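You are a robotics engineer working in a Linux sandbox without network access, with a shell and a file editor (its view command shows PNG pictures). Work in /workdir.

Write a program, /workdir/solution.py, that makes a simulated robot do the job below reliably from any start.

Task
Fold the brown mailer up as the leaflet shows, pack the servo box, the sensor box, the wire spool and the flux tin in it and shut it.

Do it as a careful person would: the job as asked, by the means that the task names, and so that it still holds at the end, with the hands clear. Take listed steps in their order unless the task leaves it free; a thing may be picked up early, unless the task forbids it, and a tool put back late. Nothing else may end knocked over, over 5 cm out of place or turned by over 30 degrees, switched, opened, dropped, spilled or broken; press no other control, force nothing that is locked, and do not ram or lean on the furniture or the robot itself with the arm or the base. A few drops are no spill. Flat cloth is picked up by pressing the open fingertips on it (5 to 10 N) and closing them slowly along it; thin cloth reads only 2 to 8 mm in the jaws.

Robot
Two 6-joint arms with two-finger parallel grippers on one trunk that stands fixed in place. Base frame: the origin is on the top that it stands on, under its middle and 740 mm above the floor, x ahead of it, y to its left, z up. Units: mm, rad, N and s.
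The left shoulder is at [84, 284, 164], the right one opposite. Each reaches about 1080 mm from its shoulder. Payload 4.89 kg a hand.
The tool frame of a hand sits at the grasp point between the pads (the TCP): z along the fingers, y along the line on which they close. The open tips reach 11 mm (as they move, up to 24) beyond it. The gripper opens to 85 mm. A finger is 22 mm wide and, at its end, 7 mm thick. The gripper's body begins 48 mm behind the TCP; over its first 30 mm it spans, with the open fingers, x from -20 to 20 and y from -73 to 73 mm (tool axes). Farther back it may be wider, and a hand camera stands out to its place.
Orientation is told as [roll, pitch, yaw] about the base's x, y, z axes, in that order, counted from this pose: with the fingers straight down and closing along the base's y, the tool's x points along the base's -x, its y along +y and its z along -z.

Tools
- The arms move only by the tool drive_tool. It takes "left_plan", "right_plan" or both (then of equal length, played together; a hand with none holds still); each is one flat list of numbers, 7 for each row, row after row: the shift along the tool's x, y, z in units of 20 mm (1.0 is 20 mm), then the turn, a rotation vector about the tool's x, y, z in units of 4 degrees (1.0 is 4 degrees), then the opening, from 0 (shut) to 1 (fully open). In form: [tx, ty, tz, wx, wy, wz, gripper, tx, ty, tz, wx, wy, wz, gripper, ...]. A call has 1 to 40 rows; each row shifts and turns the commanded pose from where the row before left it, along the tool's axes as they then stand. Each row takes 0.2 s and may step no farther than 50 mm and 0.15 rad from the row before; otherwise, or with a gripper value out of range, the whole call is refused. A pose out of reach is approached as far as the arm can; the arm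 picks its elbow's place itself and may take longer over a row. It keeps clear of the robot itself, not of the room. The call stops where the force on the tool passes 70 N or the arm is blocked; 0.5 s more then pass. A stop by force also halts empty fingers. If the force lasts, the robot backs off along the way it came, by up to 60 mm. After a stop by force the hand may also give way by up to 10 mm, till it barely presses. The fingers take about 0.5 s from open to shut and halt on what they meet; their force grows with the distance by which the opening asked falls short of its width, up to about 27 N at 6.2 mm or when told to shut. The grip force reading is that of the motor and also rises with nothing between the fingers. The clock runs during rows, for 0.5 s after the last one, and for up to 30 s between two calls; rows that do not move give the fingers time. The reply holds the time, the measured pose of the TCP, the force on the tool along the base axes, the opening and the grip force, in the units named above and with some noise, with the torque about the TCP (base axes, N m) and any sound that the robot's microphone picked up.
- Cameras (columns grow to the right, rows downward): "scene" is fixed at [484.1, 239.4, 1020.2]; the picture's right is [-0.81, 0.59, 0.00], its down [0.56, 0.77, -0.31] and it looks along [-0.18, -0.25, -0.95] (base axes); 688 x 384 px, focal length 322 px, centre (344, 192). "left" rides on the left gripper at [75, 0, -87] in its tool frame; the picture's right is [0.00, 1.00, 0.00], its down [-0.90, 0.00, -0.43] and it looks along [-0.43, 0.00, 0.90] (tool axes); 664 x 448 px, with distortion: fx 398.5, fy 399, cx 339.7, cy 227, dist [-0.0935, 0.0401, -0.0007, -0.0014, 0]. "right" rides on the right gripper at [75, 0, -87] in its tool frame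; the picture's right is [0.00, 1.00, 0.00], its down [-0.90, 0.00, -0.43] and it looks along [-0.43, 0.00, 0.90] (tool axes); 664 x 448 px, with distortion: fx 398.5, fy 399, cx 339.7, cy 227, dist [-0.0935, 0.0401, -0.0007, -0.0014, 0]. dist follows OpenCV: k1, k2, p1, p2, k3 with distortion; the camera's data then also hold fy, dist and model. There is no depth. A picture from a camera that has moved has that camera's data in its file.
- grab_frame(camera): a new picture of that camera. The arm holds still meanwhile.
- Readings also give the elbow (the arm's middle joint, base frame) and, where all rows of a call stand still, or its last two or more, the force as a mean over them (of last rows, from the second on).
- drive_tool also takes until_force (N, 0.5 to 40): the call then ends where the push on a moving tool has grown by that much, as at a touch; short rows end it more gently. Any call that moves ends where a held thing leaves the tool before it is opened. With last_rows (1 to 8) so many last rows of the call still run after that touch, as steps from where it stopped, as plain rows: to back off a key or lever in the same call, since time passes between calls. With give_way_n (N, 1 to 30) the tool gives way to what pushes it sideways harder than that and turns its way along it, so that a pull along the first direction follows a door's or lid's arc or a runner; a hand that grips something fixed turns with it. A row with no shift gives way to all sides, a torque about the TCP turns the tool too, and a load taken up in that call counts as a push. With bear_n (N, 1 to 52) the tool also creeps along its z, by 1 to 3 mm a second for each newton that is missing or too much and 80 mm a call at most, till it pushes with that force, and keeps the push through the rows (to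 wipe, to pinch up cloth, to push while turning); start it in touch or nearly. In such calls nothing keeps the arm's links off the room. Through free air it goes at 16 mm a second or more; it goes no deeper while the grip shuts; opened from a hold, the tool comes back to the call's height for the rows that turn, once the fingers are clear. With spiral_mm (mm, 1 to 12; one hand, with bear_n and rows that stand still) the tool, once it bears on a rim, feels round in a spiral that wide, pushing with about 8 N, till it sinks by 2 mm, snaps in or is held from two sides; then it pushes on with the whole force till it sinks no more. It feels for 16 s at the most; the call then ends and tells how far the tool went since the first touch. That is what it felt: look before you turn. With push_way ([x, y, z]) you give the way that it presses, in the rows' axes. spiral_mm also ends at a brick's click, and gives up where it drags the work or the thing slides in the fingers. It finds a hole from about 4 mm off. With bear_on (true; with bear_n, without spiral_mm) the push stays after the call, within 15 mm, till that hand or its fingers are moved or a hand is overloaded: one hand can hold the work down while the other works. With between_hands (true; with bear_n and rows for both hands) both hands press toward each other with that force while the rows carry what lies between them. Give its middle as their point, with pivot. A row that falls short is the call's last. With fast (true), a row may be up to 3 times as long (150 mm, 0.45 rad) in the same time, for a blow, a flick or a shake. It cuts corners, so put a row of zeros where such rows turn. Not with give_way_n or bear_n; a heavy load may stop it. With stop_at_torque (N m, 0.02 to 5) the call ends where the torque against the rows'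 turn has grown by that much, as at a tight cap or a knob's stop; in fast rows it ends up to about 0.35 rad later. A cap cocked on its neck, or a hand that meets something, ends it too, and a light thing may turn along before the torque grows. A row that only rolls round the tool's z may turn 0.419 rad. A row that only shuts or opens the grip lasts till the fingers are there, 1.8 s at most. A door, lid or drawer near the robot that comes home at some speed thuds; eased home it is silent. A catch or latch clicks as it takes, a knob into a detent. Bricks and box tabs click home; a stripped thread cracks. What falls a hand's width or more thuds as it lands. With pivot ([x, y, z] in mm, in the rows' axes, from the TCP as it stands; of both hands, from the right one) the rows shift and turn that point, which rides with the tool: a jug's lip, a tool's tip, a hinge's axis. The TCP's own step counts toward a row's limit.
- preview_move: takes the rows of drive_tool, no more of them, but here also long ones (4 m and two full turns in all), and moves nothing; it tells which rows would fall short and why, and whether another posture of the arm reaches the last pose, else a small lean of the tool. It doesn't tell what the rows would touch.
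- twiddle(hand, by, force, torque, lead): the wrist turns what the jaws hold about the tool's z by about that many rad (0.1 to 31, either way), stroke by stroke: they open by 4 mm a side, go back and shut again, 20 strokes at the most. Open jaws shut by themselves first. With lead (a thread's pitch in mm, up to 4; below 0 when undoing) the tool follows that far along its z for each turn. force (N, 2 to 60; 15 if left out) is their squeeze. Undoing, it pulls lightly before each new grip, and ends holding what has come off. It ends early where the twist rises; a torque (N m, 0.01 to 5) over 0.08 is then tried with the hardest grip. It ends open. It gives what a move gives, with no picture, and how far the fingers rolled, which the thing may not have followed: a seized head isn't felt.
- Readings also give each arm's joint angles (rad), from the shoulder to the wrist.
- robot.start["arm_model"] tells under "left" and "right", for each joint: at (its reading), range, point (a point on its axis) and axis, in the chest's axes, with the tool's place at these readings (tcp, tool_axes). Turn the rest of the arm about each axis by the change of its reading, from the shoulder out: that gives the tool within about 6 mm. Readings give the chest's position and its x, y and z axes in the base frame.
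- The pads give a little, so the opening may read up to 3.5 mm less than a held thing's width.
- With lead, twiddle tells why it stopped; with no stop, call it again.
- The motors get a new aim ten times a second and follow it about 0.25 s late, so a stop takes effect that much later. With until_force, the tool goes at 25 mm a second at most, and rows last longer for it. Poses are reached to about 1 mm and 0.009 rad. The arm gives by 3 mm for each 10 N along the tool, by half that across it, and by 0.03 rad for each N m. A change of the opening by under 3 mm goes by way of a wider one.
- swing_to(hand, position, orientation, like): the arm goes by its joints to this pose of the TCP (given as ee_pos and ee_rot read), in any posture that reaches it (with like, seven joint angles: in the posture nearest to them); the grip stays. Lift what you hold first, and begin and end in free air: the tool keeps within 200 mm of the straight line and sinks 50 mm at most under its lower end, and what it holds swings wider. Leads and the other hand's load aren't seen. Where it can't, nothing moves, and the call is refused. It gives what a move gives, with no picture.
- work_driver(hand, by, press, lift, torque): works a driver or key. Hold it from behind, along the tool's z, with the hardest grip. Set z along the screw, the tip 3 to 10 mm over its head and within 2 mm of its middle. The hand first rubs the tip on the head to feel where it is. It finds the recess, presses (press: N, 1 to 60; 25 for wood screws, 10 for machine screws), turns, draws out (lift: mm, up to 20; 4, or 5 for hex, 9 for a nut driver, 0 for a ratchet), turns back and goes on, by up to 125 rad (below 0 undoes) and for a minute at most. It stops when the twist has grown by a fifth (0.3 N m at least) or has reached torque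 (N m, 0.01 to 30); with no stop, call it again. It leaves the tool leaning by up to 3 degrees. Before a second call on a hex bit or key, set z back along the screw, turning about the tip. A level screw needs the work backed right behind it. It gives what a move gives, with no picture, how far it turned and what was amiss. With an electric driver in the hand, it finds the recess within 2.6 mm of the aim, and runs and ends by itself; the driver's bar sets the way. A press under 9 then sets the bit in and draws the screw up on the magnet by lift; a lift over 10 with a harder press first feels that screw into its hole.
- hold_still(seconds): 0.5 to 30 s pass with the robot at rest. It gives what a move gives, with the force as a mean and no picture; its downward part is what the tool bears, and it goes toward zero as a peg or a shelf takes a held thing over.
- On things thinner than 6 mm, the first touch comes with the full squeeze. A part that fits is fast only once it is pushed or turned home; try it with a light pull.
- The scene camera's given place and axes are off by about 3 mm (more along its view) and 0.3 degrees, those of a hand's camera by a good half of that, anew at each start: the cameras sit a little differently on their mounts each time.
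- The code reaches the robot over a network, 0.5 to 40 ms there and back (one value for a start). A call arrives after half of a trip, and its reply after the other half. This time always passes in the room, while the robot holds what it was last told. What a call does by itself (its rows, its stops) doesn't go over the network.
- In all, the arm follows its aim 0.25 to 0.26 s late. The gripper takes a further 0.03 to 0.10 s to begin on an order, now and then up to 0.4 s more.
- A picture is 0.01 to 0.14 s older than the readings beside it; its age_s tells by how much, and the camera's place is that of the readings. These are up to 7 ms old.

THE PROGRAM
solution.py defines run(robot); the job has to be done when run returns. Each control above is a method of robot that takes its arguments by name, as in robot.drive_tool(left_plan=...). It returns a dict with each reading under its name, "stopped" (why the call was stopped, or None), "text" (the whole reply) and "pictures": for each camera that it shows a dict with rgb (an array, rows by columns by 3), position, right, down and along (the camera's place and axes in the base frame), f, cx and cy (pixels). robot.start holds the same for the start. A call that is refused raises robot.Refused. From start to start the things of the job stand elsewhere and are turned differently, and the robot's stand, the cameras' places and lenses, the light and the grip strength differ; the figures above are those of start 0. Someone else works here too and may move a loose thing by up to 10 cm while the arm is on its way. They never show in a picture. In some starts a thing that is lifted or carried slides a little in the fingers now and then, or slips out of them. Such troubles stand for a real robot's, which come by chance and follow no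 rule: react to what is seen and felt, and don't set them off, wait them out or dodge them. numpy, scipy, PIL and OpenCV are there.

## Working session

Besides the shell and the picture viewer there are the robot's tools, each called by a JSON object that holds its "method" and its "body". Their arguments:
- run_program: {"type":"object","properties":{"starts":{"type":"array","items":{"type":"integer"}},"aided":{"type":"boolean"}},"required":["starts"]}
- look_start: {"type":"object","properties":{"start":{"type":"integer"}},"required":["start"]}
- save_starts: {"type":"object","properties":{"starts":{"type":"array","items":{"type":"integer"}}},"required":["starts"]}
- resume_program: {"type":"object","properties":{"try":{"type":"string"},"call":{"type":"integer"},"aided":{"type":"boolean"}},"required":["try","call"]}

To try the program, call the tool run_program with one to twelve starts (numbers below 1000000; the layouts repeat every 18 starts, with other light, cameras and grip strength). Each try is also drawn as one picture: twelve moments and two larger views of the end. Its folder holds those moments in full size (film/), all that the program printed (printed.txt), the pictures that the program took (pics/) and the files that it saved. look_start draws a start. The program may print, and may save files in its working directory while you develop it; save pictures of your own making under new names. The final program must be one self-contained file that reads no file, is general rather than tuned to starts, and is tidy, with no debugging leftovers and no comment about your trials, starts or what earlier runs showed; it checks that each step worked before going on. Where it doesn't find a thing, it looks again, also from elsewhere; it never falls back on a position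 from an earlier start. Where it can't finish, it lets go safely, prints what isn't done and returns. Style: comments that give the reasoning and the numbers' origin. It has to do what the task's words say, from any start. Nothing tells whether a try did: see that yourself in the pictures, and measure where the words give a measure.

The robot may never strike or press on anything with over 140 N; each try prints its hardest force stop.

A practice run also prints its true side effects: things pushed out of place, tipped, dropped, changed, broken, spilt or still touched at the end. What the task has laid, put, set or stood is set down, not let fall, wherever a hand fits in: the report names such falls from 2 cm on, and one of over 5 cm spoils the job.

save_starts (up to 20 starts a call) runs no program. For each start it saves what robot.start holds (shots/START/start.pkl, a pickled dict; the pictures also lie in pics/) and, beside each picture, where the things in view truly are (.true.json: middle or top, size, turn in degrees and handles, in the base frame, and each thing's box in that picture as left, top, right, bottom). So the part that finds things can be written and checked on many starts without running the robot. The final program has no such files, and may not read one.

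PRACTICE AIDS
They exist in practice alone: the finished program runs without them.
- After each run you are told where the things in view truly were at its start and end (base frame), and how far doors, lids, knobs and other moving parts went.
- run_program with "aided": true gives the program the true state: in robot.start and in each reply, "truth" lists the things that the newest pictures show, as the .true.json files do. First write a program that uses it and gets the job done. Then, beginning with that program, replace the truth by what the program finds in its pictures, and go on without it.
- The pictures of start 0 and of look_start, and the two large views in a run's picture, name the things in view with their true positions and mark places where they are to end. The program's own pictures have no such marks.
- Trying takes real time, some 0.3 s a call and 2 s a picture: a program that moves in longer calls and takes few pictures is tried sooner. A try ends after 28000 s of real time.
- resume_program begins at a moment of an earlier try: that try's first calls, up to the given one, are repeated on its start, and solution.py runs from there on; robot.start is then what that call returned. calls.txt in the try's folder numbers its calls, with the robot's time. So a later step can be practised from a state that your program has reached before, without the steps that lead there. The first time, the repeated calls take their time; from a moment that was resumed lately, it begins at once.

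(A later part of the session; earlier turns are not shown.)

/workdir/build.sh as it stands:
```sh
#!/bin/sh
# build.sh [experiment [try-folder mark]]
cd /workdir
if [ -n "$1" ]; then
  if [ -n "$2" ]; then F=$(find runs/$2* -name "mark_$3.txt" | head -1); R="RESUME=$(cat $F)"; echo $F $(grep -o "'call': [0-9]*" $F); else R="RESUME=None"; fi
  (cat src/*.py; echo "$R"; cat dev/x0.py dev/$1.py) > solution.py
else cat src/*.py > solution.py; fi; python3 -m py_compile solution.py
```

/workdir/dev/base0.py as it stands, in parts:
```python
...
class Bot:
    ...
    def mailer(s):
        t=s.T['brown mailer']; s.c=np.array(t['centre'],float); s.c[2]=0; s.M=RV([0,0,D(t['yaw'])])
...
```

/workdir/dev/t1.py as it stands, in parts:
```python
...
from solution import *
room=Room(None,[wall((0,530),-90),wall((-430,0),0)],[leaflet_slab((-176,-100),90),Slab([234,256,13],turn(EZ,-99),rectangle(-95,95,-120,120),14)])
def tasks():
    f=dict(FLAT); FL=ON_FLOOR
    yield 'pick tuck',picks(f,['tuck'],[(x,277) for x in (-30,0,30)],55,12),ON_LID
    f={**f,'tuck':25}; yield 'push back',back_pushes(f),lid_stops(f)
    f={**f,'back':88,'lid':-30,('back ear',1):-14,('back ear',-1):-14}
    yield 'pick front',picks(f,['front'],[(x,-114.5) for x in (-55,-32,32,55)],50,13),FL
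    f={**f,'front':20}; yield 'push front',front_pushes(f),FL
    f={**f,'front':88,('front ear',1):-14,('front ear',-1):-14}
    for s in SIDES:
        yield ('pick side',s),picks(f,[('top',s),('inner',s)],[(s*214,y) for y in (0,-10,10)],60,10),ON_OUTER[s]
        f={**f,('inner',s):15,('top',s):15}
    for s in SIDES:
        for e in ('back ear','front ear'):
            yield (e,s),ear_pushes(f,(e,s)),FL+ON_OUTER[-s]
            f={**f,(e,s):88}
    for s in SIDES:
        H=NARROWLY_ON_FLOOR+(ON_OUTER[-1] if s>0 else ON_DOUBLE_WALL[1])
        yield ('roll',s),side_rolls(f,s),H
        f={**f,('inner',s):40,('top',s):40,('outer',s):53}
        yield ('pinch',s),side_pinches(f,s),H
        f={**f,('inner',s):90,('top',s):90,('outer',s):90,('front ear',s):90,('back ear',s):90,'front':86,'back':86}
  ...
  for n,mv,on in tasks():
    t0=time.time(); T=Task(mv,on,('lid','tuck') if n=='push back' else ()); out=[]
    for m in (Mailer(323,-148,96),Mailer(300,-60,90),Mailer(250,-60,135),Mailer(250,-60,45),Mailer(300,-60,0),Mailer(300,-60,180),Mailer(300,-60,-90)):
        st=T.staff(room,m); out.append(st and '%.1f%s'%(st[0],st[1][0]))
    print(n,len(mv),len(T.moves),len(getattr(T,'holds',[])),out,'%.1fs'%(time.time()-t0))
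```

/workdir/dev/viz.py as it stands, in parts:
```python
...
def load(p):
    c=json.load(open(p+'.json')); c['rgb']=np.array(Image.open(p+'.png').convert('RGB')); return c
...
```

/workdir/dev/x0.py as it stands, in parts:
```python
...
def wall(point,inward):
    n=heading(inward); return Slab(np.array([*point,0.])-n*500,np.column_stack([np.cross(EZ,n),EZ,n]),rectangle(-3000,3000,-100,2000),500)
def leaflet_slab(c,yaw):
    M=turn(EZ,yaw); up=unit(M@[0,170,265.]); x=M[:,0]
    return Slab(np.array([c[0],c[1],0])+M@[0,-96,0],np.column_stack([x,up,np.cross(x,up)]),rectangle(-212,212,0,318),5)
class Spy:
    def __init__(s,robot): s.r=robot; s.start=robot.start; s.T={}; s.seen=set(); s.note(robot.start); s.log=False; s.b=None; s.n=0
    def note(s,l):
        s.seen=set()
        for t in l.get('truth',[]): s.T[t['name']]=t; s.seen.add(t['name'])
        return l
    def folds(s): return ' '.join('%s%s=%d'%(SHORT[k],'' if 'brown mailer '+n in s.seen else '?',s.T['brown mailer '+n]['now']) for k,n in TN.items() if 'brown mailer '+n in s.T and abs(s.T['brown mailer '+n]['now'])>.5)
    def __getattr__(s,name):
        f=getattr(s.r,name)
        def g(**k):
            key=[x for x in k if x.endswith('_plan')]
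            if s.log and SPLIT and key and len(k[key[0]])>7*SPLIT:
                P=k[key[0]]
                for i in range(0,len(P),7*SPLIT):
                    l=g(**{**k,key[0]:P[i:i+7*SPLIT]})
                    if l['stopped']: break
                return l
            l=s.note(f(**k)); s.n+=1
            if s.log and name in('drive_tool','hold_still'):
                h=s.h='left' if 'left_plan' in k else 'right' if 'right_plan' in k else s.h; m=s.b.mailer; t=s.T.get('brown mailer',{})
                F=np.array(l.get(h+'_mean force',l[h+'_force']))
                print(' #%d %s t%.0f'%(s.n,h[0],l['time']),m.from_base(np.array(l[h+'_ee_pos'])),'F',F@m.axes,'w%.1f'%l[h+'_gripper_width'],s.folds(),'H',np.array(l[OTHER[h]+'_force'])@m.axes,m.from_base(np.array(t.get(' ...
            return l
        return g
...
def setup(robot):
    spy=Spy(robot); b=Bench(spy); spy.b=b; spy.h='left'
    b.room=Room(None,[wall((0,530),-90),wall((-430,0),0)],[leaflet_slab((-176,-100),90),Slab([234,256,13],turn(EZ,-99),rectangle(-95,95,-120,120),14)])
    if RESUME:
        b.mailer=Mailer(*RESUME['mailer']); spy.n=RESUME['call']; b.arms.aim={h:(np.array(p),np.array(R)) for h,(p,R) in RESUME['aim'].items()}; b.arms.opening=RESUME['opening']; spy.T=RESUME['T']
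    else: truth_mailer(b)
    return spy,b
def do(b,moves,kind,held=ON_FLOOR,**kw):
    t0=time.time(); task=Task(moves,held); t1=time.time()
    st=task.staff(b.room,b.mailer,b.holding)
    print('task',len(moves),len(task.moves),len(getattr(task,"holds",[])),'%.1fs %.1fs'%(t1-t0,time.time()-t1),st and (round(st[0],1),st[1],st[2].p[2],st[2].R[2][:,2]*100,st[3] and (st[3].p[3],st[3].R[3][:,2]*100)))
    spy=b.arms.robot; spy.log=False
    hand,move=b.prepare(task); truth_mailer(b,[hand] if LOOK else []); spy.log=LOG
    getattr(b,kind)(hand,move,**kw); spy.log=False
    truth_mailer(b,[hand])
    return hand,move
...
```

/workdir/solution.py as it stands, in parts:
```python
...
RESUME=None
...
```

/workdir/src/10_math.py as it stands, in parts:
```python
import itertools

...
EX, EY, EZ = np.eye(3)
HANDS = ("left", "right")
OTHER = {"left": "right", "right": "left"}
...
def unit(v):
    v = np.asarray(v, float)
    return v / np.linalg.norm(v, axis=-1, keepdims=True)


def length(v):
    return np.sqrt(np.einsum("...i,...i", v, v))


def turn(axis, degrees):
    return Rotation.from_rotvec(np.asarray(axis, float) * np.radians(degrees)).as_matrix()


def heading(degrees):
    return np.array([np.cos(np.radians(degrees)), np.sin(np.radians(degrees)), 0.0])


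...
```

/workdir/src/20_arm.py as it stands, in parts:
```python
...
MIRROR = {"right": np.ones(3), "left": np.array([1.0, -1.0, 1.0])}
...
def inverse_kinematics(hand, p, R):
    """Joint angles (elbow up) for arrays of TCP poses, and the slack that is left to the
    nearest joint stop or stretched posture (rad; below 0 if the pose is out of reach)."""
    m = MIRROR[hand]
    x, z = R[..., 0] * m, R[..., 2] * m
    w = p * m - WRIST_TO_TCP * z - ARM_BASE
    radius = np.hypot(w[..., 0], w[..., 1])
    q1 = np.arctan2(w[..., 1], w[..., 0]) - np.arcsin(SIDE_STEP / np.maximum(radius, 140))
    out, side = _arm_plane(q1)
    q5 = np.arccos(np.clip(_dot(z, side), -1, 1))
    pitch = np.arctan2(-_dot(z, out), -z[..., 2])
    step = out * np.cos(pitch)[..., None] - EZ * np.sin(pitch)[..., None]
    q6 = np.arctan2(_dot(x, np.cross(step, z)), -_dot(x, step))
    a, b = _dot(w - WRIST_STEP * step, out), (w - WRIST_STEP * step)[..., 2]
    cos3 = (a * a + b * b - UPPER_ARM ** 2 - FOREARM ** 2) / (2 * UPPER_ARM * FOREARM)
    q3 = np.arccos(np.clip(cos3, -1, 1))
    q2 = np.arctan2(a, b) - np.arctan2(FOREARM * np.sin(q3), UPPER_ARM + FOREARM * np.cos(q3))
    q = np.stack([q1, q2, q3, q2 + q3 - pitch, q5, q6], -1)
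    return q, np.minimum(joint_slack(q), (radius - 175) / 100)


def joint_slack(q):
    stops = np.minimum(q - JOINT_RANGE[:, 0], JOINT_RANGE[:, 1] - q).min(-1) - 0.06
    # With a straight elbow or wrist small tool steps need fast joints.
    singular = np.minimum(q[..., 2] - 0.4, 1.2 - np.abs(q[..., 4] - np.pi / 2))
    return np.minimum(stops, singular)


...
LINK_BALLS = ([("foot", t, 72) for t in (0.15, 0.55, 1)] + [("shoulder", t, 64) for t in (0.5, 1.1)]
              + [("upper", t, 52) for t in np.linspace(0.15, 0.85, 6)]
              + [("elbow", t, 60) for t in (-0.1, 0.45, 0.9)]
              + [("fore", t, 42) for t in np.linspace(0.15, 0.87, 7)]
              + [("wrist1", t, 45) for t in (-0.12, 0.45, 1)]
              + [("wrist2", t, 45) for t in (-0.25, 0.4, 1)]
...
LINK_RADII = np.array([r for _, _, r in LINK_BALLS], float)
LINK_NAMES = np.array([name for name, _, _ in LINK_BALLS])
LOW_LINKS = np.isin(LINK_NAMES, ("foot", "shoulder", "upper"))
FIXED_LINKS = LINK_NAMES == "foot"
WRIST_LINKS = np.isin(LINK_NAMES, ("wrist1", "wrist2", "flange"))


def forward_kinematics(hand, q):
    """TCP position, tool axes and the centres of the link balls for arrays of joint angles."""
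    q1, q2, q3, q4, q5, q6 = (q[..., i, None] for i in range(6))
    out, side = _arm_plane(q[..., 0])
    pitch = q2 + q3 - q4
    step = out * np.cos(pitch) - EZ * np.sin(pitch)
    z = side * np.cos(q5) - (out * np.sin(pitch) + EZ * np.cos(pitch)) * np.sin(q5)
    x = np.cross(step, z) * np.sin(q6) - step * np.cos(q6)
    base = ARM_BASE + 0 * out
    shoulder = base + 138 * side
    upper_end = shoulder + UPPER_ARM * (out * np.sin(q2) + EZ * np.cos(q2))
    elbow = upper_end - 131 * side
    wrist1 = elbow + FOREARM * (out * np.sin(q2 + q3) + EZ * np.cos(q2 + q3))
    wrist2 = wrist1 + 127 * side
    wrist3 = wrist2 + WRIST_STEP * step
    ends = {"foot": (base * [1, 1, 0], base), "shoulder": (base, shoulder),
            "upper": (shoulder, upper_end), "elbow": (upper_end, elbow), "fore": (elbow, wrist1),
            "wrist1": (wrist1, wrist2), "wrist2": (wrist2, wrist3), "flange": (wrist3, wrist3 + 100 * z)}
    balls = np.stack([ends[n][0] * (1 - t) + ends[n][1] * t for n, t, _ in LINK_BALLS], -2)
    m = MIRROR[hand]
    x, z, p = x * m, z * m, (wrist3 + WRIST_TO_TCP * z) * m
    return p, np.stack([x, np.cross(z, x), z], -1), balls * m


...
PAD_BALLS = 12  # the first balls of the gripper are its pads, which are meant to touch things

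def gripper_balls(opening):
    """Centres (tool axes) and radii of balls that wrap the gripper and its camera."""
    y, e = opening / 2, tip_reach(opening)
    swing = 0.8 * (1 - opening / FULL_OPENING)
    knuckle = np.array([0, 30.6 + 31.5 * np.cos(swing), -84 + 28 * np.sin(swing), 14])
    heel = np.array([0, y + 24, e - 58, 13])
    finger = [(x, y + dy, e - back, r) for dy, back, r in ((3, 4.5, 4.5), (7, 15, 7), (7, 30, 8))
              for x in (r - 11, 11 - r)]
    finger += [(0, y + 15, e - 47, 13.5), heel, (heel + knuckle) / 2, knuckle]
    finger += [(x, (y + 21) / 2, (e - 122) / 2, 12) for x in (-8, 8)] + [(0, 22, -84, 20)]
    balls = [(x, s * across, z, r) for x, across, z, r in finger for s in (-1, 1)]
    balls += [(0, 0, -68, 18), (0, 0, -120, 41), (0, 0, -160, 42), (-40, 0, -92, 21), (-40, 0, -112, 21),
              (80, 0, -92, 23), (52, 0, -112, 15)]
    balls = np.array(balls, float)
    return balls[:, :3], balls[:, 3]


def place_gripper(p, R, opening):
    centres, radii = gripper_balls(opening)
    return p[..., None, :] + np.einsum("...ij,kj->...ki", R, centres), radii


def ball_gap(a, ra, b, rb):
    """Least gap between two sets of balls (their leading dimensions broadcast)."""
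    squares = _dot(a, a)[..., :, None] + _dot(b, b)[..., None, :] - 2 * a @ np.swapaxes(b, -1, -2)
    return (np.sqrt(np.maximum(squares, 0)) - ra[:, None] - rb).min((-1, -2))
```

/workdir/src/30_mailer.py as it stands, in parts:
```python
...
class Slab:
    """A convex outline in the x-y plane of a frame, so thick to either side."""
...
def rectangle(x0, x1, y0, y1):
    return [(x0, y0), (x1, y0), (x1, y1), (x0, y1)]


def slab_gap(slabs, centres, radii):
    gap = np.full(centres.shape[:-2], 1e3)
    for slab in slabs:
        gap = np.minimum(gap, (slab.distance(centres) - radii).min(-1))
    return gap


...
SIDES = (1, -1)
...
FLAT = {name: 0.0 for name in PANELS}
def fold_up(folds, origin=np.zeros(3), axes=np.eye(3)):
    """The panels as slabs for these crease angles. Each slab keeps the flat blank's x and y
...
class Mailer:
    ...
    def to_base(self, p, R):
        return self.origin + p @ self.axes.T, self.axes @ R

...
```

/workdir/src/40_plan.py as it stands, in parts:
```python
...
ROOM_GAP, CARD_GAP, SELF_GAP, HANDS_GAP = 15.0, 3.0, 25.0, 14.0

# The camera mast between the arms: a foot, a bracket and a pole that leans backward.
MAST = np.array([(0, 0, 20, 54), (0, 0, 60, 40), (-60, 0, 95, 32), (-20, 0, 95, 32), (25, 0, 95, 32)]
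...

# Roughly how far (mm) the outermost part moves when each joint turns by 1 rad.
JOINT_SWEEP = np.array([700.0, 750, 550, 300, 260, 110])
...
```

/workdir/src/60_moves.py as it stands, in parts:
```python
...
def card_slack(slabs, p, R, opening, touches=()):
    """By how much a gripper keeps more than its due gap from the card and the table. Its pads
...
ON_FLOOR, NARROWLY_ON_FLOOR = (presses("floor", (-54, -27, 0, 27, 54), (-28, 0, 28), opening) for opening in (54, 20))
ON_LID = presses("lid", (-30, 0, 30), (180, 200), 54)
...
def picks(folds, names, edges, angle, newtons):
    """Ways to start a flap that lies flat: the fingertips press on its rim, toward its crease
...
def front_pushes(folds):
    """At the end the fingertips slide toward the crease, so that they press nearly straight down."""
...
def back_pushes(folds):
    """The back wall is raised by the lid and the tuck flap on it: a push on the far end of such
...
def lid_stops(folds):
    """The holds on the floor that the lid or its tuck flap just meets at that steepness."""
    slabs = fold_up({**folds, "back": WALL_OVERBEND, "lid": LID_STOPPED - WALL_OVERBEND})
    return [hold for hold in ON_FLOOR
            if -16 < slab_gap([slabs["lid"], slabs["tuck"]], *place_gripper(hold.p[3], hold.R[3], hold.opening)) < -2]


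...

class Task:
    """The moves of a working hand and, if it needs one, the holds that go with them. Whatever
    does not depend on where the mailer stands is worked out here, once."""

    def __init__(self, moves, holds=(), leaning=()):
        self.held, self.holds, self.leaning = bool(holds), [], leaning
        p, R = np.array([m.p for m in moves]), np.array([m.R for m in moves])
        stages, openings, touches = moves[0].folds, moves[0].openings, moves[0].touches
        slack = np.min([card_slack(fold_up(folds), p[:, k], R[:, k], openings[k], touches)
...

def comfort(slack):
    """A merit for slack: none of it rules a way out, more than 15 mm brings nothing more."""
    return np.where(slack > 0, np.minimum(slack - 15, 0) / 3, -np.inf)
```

```bash
cd /workdir
python3 - <<'E'
import json,glob,os
for s in sorted(map(int,os.listdir('shots'))):
    T={}
    for f in glob.glob(f'shots/{s}/pics/*.true.json'):
        d=json.load(open(f)); d=d if isinstance(d,list) else d.get('things',d)
        for t in d: T[t['name']]=t
    g=lambda n:(T[n]['centre'][:2],T[n]['yaw']) if n in T else None
    print(s,g('brown mailer'),g('mailer leaflet'),g('packing board'),[n for n in T if 'mailer' not in n and n not in('servo box','sensor box','wire spool','flux tin','packing board')])
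E
```

```text
0 ([306.0, -88.0], 73.0) None ([258.0, 287.0], 13.0) []
1 ([32.0, -217.0], -38.0) ([367.0, 54.0], -42.0) ([368.0, -481.0], 127.0) []
2 ([323.0, -148.0], 96.0) None ([234.0, 256.0], -99.0) []
3 ([302.0, -85.0], 120.0) None ([275.0, 279.0], 32.0) []
5 ([302.0, -85.0], 62.0) None ([273.0, 366.0], -10.0) []
6 ([213.0, -89.0], 70.0) None ([238.0, 346.0], -11.0) []
7 ([212.0, -92.0], 62.0) None ([120.0, 240.0], 99.0) []
8 ([13.0, -237.0], 5.0) ([367.0, 27.0], -37.0) ([414.0, -552.0], 24.0) []
9 ([252.0, -144.0], 57.0) None ([81.0, 229.0], 97.0) []
10 ([21.0, -196.0], -24.0) ([341.0, 66.0], -41.0) None []
11 ([126.0, 80.0], -87.0) ([528.0, 144.0], -100.0) ([254.0, -313.0], 166.0) []
12 ([200.0, -107.0], 127.0) None ([255.0, 263.0], -100.0) []
14 ([56.0, -205.0], -65.0) ([361.0, 45.0], -56.0) ([376.0, -535.0], 73.0) []
15 ([32.0, -207.0], -16.0) ([352.0, 60.0], -32.0) ([406.0, -560.0], 148.0) []
16 ([149.0, -39.0], -96.0) ([527.0, 122.0], -86.0) ([264.0, -382.0], -29.0) []
17 ([253.0, -73.0], 103.0) None ([208.0, 251.0], -87.0) []
18 ([306.0, -88.0], 73.0) None ([258.0, 287.0], 13.0) []
19 ([32.0, -217.0], -38.0) ([367.0, 54.0], -42.0) ([368.0, -481.0], 127.0) []
31 ([62.0, -210.0], -40.0) ([402.0, 15.0], -58.0) None []
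49 ([62.0, -210.0], -40.0) ([402.0, 14.0], -58.0) None []
```

View /workdir/pics/lay1.png

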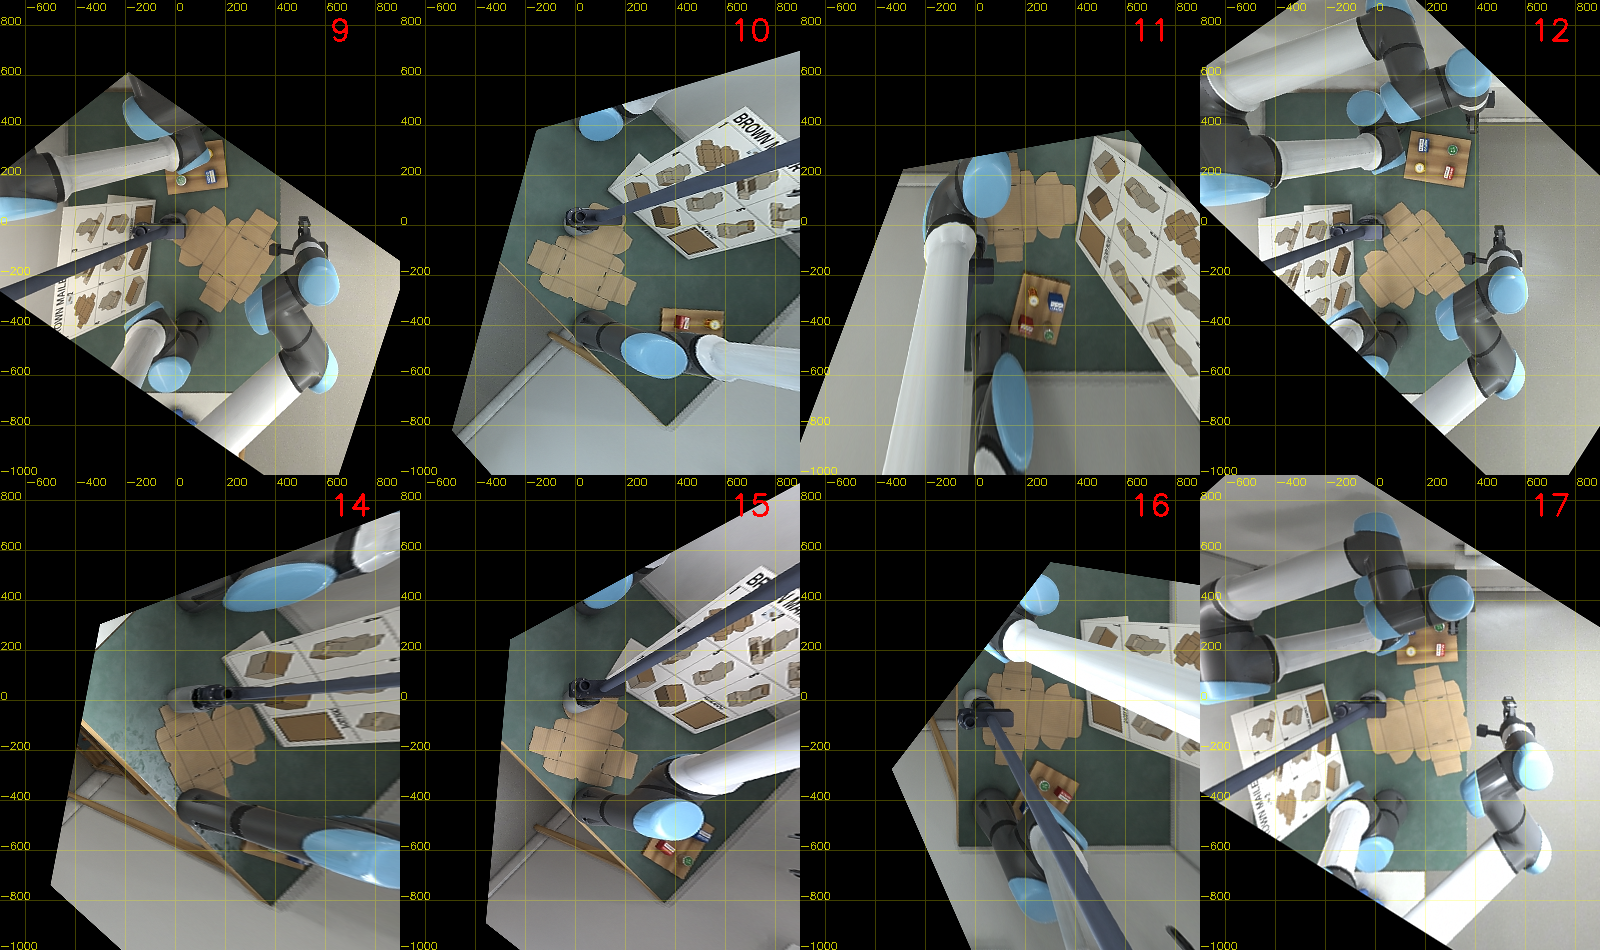

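```bash
cd /workdir; python3 - <<'E'
s=open('src/20_arm.py').read()
s=s.replace('''def place_gripper(p, R, opening):
    centres, radii = gripper_balls(opening)
    return p[..., None, :] + np.einsum("...ij,kj->...ki", R, centres), radii
''','''def rough_gripper_balls(opening):
    """A few bigger balls, for first siftings."""
    y = opening / 2
    balls = np.array([(0, s * across, z, r) for s in (-1, 1) for across, z, r in ((y + 5, -8, 13), (y / 2 + 32, -58, 20))]
                     + [(0, 0, -115, 43), (0, 0, -160, 42), (-38, 0, -102, 23), (80, 0, -92, 23)], float)
    return balls[:, :3], balls[:, 3]


def place_gripper(p, R, opening, rough=False):
    centres, radii = (rough_gripper_balls if rough else gripper_balls)(opening)
    return p[..., None, :] + centres @ np.swapaxes(R, -1, -2), radii
''')
s=s.replace('''def gripper_balls(opening):''','''@functools.lru_cache(64)
def gripper_balls(opening):''')
s=s.replace('''def rough_gripper_balls(opening):''','''@functools.lru_cache(64)
def rough_gripper_balls(opening):''')
s=s.replace('''LINK_NAMES = np.array([name for name, _, _ in LINK_BALLS])
''','''LINK_NAMES = np.array([name for name, _, _ in LINK_BALLS])
LINK_ENDS = {"foot": (0, 1), "shoulder": (1, 2), "upper": (2, 3), "elbow": (3, 4), "fore": (4, 5),
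             "wrist1": (5, 6), "wrist2": (6, 7), "flange": (7, 8)}
LINK_WEIGHTS = np.array([(1 - t) * np.eye(9)[LINK_ENDS[name][0]] + t * np.eye(9)[LINK_ENDS[name][1]]
                         for name, t, _ in LINK_BALLS])
''')
old=s[s.index('    ends = {"foot"'):s.index('    m = MIRROR[hand]\n    x, z, p')]
s=s.replace(old,'''    balls = LINK_WEIGHTS @ np.stack([base * [1, 1, 0], base, shoulder, upper_end, elbow, wrist1, wrist2, wrist3,
                                     wrist3 + 100 * z], -2)
''')
open('src/20_arm.py','w').write(s)
s=open('src/10_math.py').read().replace('import itertools','import functools\nimport itertools'); open('src/10_math.py','w').write(s)
s=open('src/40_plan.py').read()
old=s[s.index('# The camera mast'):s.index('# Roughly how far')]
new='''# The camera mast between the arms: a foot and a bracket (balls), and a pole that leans backward.
MAST_FOOT = np.array([(0, 0, 20, 54), (0, 0, 60, 40), (-60, 0, 95, 32), (-20, 0, 95, 32), (25, 0, 95, 32)], float)
POLE_START, POLE_WAY, POLE_RADIUS = np.array([-12.0, 0, 110]), unit([-0.245, 0, 1]), 22.0


def mast_gap(centres, radii):
    offset = centres - POLE_START
    pole = length(offset - np.maximum(offset @ POLE_WAY, 0)[..., None] * POLE_WAY) - POLE_RADIUS - radii
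    return np.minimum(pole.min(-1), ball_gap(centres, radii, MAST_FOOT[:, :3], MAST_FOOT[:, 3]))


class Room:
    """The table top, the walls, and the things that stand on the table, all as slabs."""

    def __init__(self, table, walls, things):
        self.table, self.walls, self.things = table, walls, things

    def on_table(self, points):
        """How far points lie inside the table's edges."""
        return (self.table.offsets - ((points - self.table.origin) @ self.table.axes[:, :2]) @ self.table.normals.T).min(-1)

    def arm_slack(self, hand, q, opening, rough=False):
        """By how much arrays of postures keep more than the due gaps to the room and to the
        arm's own links (mm); also their balls, those of the gripper first."""
        p, R, links = forward_kinematics(hand, q)
        grip, grip_radii = place_gripper(p, R, opening, rough)
        balls, radii = np.concatenate([grip, links], -2), np.r_[grip_radii, LINK_RADII]
        none = np.zeros(len(grip_radii), bool)
        moving, low, far = ~np.r_[none, FIXED_LINKS], np.r_[none, LOW_LINKS], np.r_[~none, WRIST_LINKS]
        moving_balls, moving_radii = balls[..., moving, :], radii[moving]
        slack = np.minimum.reduce([
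            slab_gap(self.walls, moving_balls, moving_radii) - ROOM_GAP,
            slab_gap(self.things, moving_balls, moving_radii) - ROOM_GAP / 2,
            (moving_balls[..., 2] - moving_radii)[..., 2 if rough else PAD_BALLS:][..., not rough or 2:].min(-1) - CARD_GAP,
            mast_gap(moving_balls, moving_radii) - ROOM_GAP,
            ball_gap(balls[..., far, :], radii[far], balls[..., low, :], radii[low]) - SELF_GAP,
            100 * joint_slack(q)])
        return slack, balls, radii

    def pose_slack(self, hand, p, R, opening, rough=False):
        q, reach = inverse_kinematics(hand, p, R)
        slack, balls, radii = self.arm_slack(hand, q, opening, rough)
        return np.minimum(slack, 100 * reach), q, balls, radii


'''
new=new.replace("[..., 2 if rough else PAD_BALLS:][..., not rough or 2:].min(-1)","[..., 4 if rough else PAD_BALLS:].min(-1)")
s=s.replace(old,new); open('src/40_plan.py','w').write(s)
s=open('src/60_moves.py').read()
old=s[s.index('class Task:'):s.index('def comfort(')]
new='''class Choice:
    """Moves of one kind, with their costs and a few of their keys for a first sifting."""

    def __init__(self, moves, costs, keys):
        self.moves, self.costs, self.opening = moves, costs, max(m.opening for m in moves)
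        self.p, self.R = np.array([m.p[keys] for m in moves]), np.array([m.R[keys] for m in moves])

    def sift(self, room, mailer, hand, among):
        """Rough merits (minus infinity where a move is ruled out) and the arm's balls."""
        merit, all_balls = np.full(len(self.moves), -np.inf), {}
        among = np.flatnonzero(among)
        q, reach = inverse_kinematics(hand, *mailer.to_base(self.p[among], self.R[among]))
        among, q = among[reach.min(1) > 0], q[reach.min(1) > 0]
        slack, balls, radii = room.arm_slack(hand, q, self.opening, rough=True)
        merit[among] = comfort(slack.min(1) + 3) - self.costs[among]
        return merit, dict(zip(among, balls)), radii


class Task:
    """The moves of a working hand and, if it needs one, the holds that go with them. Whatever
    does not depend on where the mailer stands is worked out here, once."""

    def __init__(self, moves, holds=(), leaning=()):
        self.held, self.work, self.holds = bool(holds), None, None
        self.stages, openings, touches = moves[0].folds, moves[0].openings, moves[0].touches
        p, R = np.array([m.p for m in moves]), np.array([m.R for m in moves])
        slack = np.full(len(moves), 1e3)
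        for k, folds in enumerate(self.stages):
            alive = slack > 0
            slack[alive] = np.minimum(slack[alive], card_slack(fold_up(folds), p[alive, k], R[alive, k], openings[k], touches))
        keys = np.unique(np.linspace(0, len(self.stages) - 1, 5).astype(int))
        self.work = self._choice(moves, slack, keys)
        if holds and self.work:
            self._match_holds(holds, leaning)

    @staticmethod
    def _choice(moves, slack, keys):
        costs = np.array([m.cost for m in moves]) + np.maximum(5 - slack, 0)
        return Choice([m for m, s in zip(moves, slack) if s > 0], costs[slack > 0], keys) if slack.max() > 0 else None

    def _match_holds(self, holds, leaning):
        # A hold comes in before the work, stays through it and leaves after it.
        p, R = np.array([h.p for h in holds]), np.array([h.R for h in holds])
        openings, slack, stages = np.array([h.opening for h in holds]), np.full(len(holds), 1e3), self.stages
        for folds, key in [(f, 3) for f in stages[-3:0:-2]] + [(f, k) for f in (stages[-1], stages[0]) for k in (2, 1, 0)]:
            slabs = {name: slab for name, slab in fold_up(folds).items() if key < 3 or name not in leaning}
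            for width in np.unique(openings):
                alive = (slack > 0) & (openings == width)
                slack[alive] = np.minimum(slack[alive], card_slack(slabs, p[alive, key], R[alive, key], width))
        self.holds = self._choice(holds, slack, [3])
        if self.holds:
            holder, radii = place_gripper(self.holds.p[:, 0], self.holds.R[:, 0], self.holds.opening, rough=True)
            worker, own = place_gripper(np.array([m.p[::2] for m in self.work.moves]),
                                        np.array([m.R[::2] for m in self.work.moves]), self.work.opening, rough=True)
            self.pair_slack = np.array([ball_gap(w.reshape(-1, 3), np.tile(own, len(w)), holder, radii)
                                        for w in worker]) - HANDS_GAP + 3

    def staff(self, room, mailer, holding=None, hands=HANDS):
        """The best (merit, hand, move, hold) with the mailer standing so, or None. A hand that
        is already holding the mailer is gladly left where it is."""
        if not self.work or (self.held and not self.holds):
            return None
        options = [option for hand in hands for option in self._options(room, mailer, hand, holding)]
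        options.sort(key=lambda option: -option[0])
        best, checked = None, {}

        def check(hand, move):
            if (hand, move) not in checked:
                slack, q, balls, radii = room.pose_slack(hand, *mailer.to_base(move.p, move.R), move.opening)
                unbroken = np.abs(np.diff(q, axis=0)).max() < 2  # no joint may wrap round its stop
                checked[hand, move] = (slack.min() if unbroken else -1), balls, radii
            return checked[hand, move]

        for rough, cost, hand, move, hold in options[:30]:
            if best and rough <= best[0] + 1:
                break
            slack, balls, radii = check(hand, move)
            merit = comfort(slack) - cost
            if hold and slack > 0:
                hold_slack, hold_balls, hold_radii = check(OTHER[hand], hold)
                merit += comfort(hold_slack) + comfort(ball_gap(balls, radii, hold_balls[-1], hold_radii).min() - HANDS_GAP)
            if np.isfinite(merit) and (best is None or merit > best[0]):
                best = float(merit), hand, move, hold
        return best

    def _options(self, room, mailer, hand, holding):
        """The most promising (rough merit, cost, hand, move, hold) for one working hand."""
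        work, holds = self.work, self.holds
        merit, work_balls, radii = work.sift(room, mailer, hand, np.ones(len(work.moves), bool))
        if not self.held:
            return [(m, work.costs[i], hand, work.moves[i], None) for i, m in enumerate(merit) if np.isfinite(m)]
        fitting = (self.pair_slack[np.isfinite(merit)] > 0).any(0)
        if not fitting.any():
            return []
        tips = mailer.origin + (holds.p[:, 0] + 20 * holds.R[:, 0, :, 2]) @ mailer.axes.T
        hold_merit, hold_balls, _ = holds.sift(room, mailer, OTHER[hand], fitting & (room.on_table(tips) > 35))
        kept = 2.5 * np.array([holding is not None and holding[:2] == (OTHER[hand], h) for h in holds.moves])
        pairs = merit[:, None] + hold_merit + kept + comfort(self.pair_slack)
        best = np.argsort(-pairs, axis=None)[:200]
        rows, columns = np.unravel_index(best[np.isfinite(pairs.flat[best])], pairs.shape)
        if not len(rows):
            return []
        gaps = ball_gap(np.array([work_balls[i] for i in rows]), radii, np.array([hold_balls[j] for j in columns]), radii).min(1)
        totals = pairs[rows, columns] - comfort(self.pair_slack[rows, columns]) + comfort(gaps - HANDS_GAP + 3)
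        return [(total, work.costs[i] + holds.costs[j] - kept[j], hand, work.moves[i], holds.moves[j])
                for total, i, j in zip(totals, rows, columns) if np.isfinite(total)]


'''
s=s.replace(old,new).replace("merit, all_balls = np.full(len(self.moves), -np.inf), {}\n        among = np.flatnonzero(among)","merit, among = np.full(len(self.moves), -np.inf), np.flatnonzero(among)")
open('src/60_moves.py','w').write(s)
s=open('dev/x0.py').read()
s=s.replace("class Spy:",'''LAY={0:((306,-88,73),(-180,-100,90),(258,287,13),420),1:((32,-217,-38),(367,54,-42),(368,-481,127),'B'),2:((323,-148,96),(-176,-100,89),(234,256,-99),420),3:((302,-85,120),(-180,-100,105),(275,279,32),420),
5:((302,-85,62),(-180,-20,90),(273,366,-10),420),6:((213,-89,70),(-228,-100,100),(238,346,-11),368),7:((212,-92,62),(-228,-100,85),(120,240,99),368),8:((13,-237,5),(367,27,-37),(414,-552,24),'B'),9:((252,-144,57),(-180,-100,90),(81,229,97),420),
10:((21,-196,-24),(341,66,-41),(450,-440,0),'B'),11:((126,80,-87),(528,144,-100),(254,-313,166),'C'),12:((200,-107,127),(-228,-100,90),(255,263,-100),368),13:((62,-210,-40),(402,15,-58),(400,-520,0),'B'),14:((56,-205,-65),(361,45,-56),(376,-535,73),'B'),
15:((32,-207,-16),(352,60,-32),(406,-560,148),'B'),16:((149,-39,-96),(527,122,-86),(264,-382,-29),'C'),17:((253,-73,103),(-228,-100,105),(208,251,-87),368)}
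def true_room(k):
    m,l,bd,fam=LAY[k]; corner,inw={'B':((365,-810),45),'C':((-70,-590),0)}.get(fam) or ((fam,530),180)
    c=np.array([*corner,0.]); table=Slab(c,turn(EZ,inw),rectangle(0,850,0,1200),0)
    return Room(table,[wall(corner,inw+90),wall((c+850*heading(inw))[:2],inw+180)],[leaflet_slab(l,l[2]),Slab([bd[0],bd[1],13],turn(EZ,bd[2]),rectangle(-95,95,-120,120),14)])
class Spy:''')
s=s.replace("""    b.room=Room(None,[wall((0,530),-90),wall((-430,0),0)],[leaflet_slab((-176,-100),90),Slab([234,256,13],turn(EZ,-99),rectangle(-95,95,-120,120),14)])
""","""    b.room=true_room(LAYOUT if RESUME else min(LAY,key=lambda k:length(np.array(LAY[k][0])-[*spy.T['brown mailer']['centre'][:2],spy.T['brown mailer']['yaw']])))
""").replace("SPLIT=0","SPLIT=0; LAYOUT=2",1)
s=s.replace("def do(b,moves,kind,held=ON_FLOOR,**kw):\n    t0=time.time(); task=Task(moves,held)","def do(b,moves,kind,held=ON_FLOOR,leaning=(),**kw):\n    t0=time.time(); task=Task(moves,held,leaning)")
s=s.replace("""len(moves),len(task.moves),len(getattr(task,"holds",[])),""","")
open('dev/x0.py','w').write(s)
s=open('dev/t1.py').read()
s=s.replace(s[s.index('room=Room'):s.index('def tasks')],'room=true_room(2)\n').replace("len(T.moves),len(getattr(T,'holds',[]))","T.work and len(T.work.moves),T.holds and len(T.holds.moves)")
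old=s[s.index('def tasks'):s.index("    for s in SIDES:\n        yield ('pick side'")]
new='''def tasks():
    f=dict(FLAT); FL=ON_FLOOR
    yield 'pick front',picks(f,['front'],[(x,-114.5) for x in (-55,-32,32,55)],50,13),FL
    f={**f,'front':20}; yield 'push front',front_pushes(f),FL
    f={**f,'front':88,('front ear',1):-14,('front ear',-1):-14}
    yield 'pick tuck',picks(f,['tuck'],[(x,277) for x in (-30,0,30)],55,12),ON_LID
    f={**f,'tuck':25}; yield 'push back',back_pushes(f),lid_stops(f)
    f={**f,'back':88,'lid':-30,('back ear',1):-14,('back ear',-1):-14}
'''
s=s.replace(old,new).replace("else ()); out=[]","else ()); out=[]; t1=time.time()").replace("'%.1fs'%(time.time()-t0)","'%.1fs %.2fs'%(t1-t0,time.time()-t1)"); open('dev/t1.py','w').write(s)
E
./build.sh x2; export OMP_NUM_THREADS=1 OPENBLAS_NUM_THREADS=1; python3 dev/t1.py
```

```text
pick front 40 40 772 ['0.0l', '0.0l', '-0.8l', '-0.4l', '0.0r', '0.0l', '0.0l'] 0.4s 1.69s
push front 72 72 145 ['0.0l', '0.0l', '0.0l', '0.0r', '0.0r', '0.0l', '0.0r'] 0.4s 1.04s
pick tuck 30 30 276 ['-2.0r', None, '-4.1r', '-8.0r', None, '-2.5r', None] 0.1s 0.65s
push back 54 9 5 [None, None, None, None, None, '-7.0r', '-5.2l'] 0.3s 0.21s
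('pick side', 1) 30 30 202 ['-2.3l', None, '-2.3r', '-2.3l', None, None, '-3.4r'] 0.3s 0.55s
('pick side', -1) 30 30 202 ['-2.3r', '-3.8r', '-2.3r', '-3.8r', '-12.8l', None, None] 0.3s 0.53s
('back ear', 1) 108 9 327 ['-2.6l', None, None, '-3.0l', '-2.6l', None, '-9.4r'] 0.9s 0.92s
('front ear', 1) 108 13 312 ['-3.9l', '-7.7l', None, '-4.3l', '-3.9l', '-5.4l', None] 1.0s 0.76s
('back ear', -1) 108 9 257 [None, None, '-4.3r', None, None, '-2.6l', '-2.6l'] 0.7s 0.48s
('front ear', -1) 108 13 242 ['-3.9r', '-4.5r', '-3.9r', None, '-9.3l', '-3.9l', None] 0.8s 0.68s
('roll', 1) 32 32 234 ['-0.9l', None, None, '-1.1l', '0.0l', None, None] 1.1s 0.79s
('pinch', 1) 16 13 274 ['-1.9l', '-1.8l', '-3.2l', '-3.3l', '-1.8l', '-5.8l', '-1.8r'] 0.6s 0.60s
('roll', -1) 32 32 54 ['0.0r', '-1.0r', '0.0r', None, None, '0.0l', None] 0.5s 0.56s
('pinch', -1) 16 13 102 ['-2.3r', '-2.4r', '-2.5r', '-2.4r', '-8.8r', '-2.4l', '-2.4l'] 0.5s 0.73s
```

```bash
cd /workdir; ls; wc -l src/*.py dev/*.py
```

```text
__pycache__
build.sh
dev
geo.py
pics
runs
shots
solution.py
src
start0
tab.py
tri.py
   48 src/10_math.py
  137 src/20_arm.py
  112 src/30_mailer.py
  100 src/40_plan.py
   85 src/50_robot.py
  377 src/60_moves.py
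  158 src/70_work.py
   85 dev/base0.py
   19 dev/chk1.py
   13 dev/chk2.py
   23 dev/draw.py
    4 dev/dry.py
   19 dev/e1.py
   15 dev/e10.py
   24 dev/e2.py
   27 dev/e3.py
   30 dev/e4.py
   24 dev/e5.py
   17 dev/e6.py
   31 dev/e7.py
   27 dev/e8.py
   23 dev/e9.py
   21 dev/fake.py
   31 dev/kin.py
   30 dev/t1.py
    9 dev/t2.py
   17 dev/v1.py
   21 dev/v2.py
   26 dev/viz.py
   18 dev/why.py
   79 dev/x0.py
    7 dev/x1.py
   28 dev/x2.py
   22 dev/x3.py
 1707 total
```

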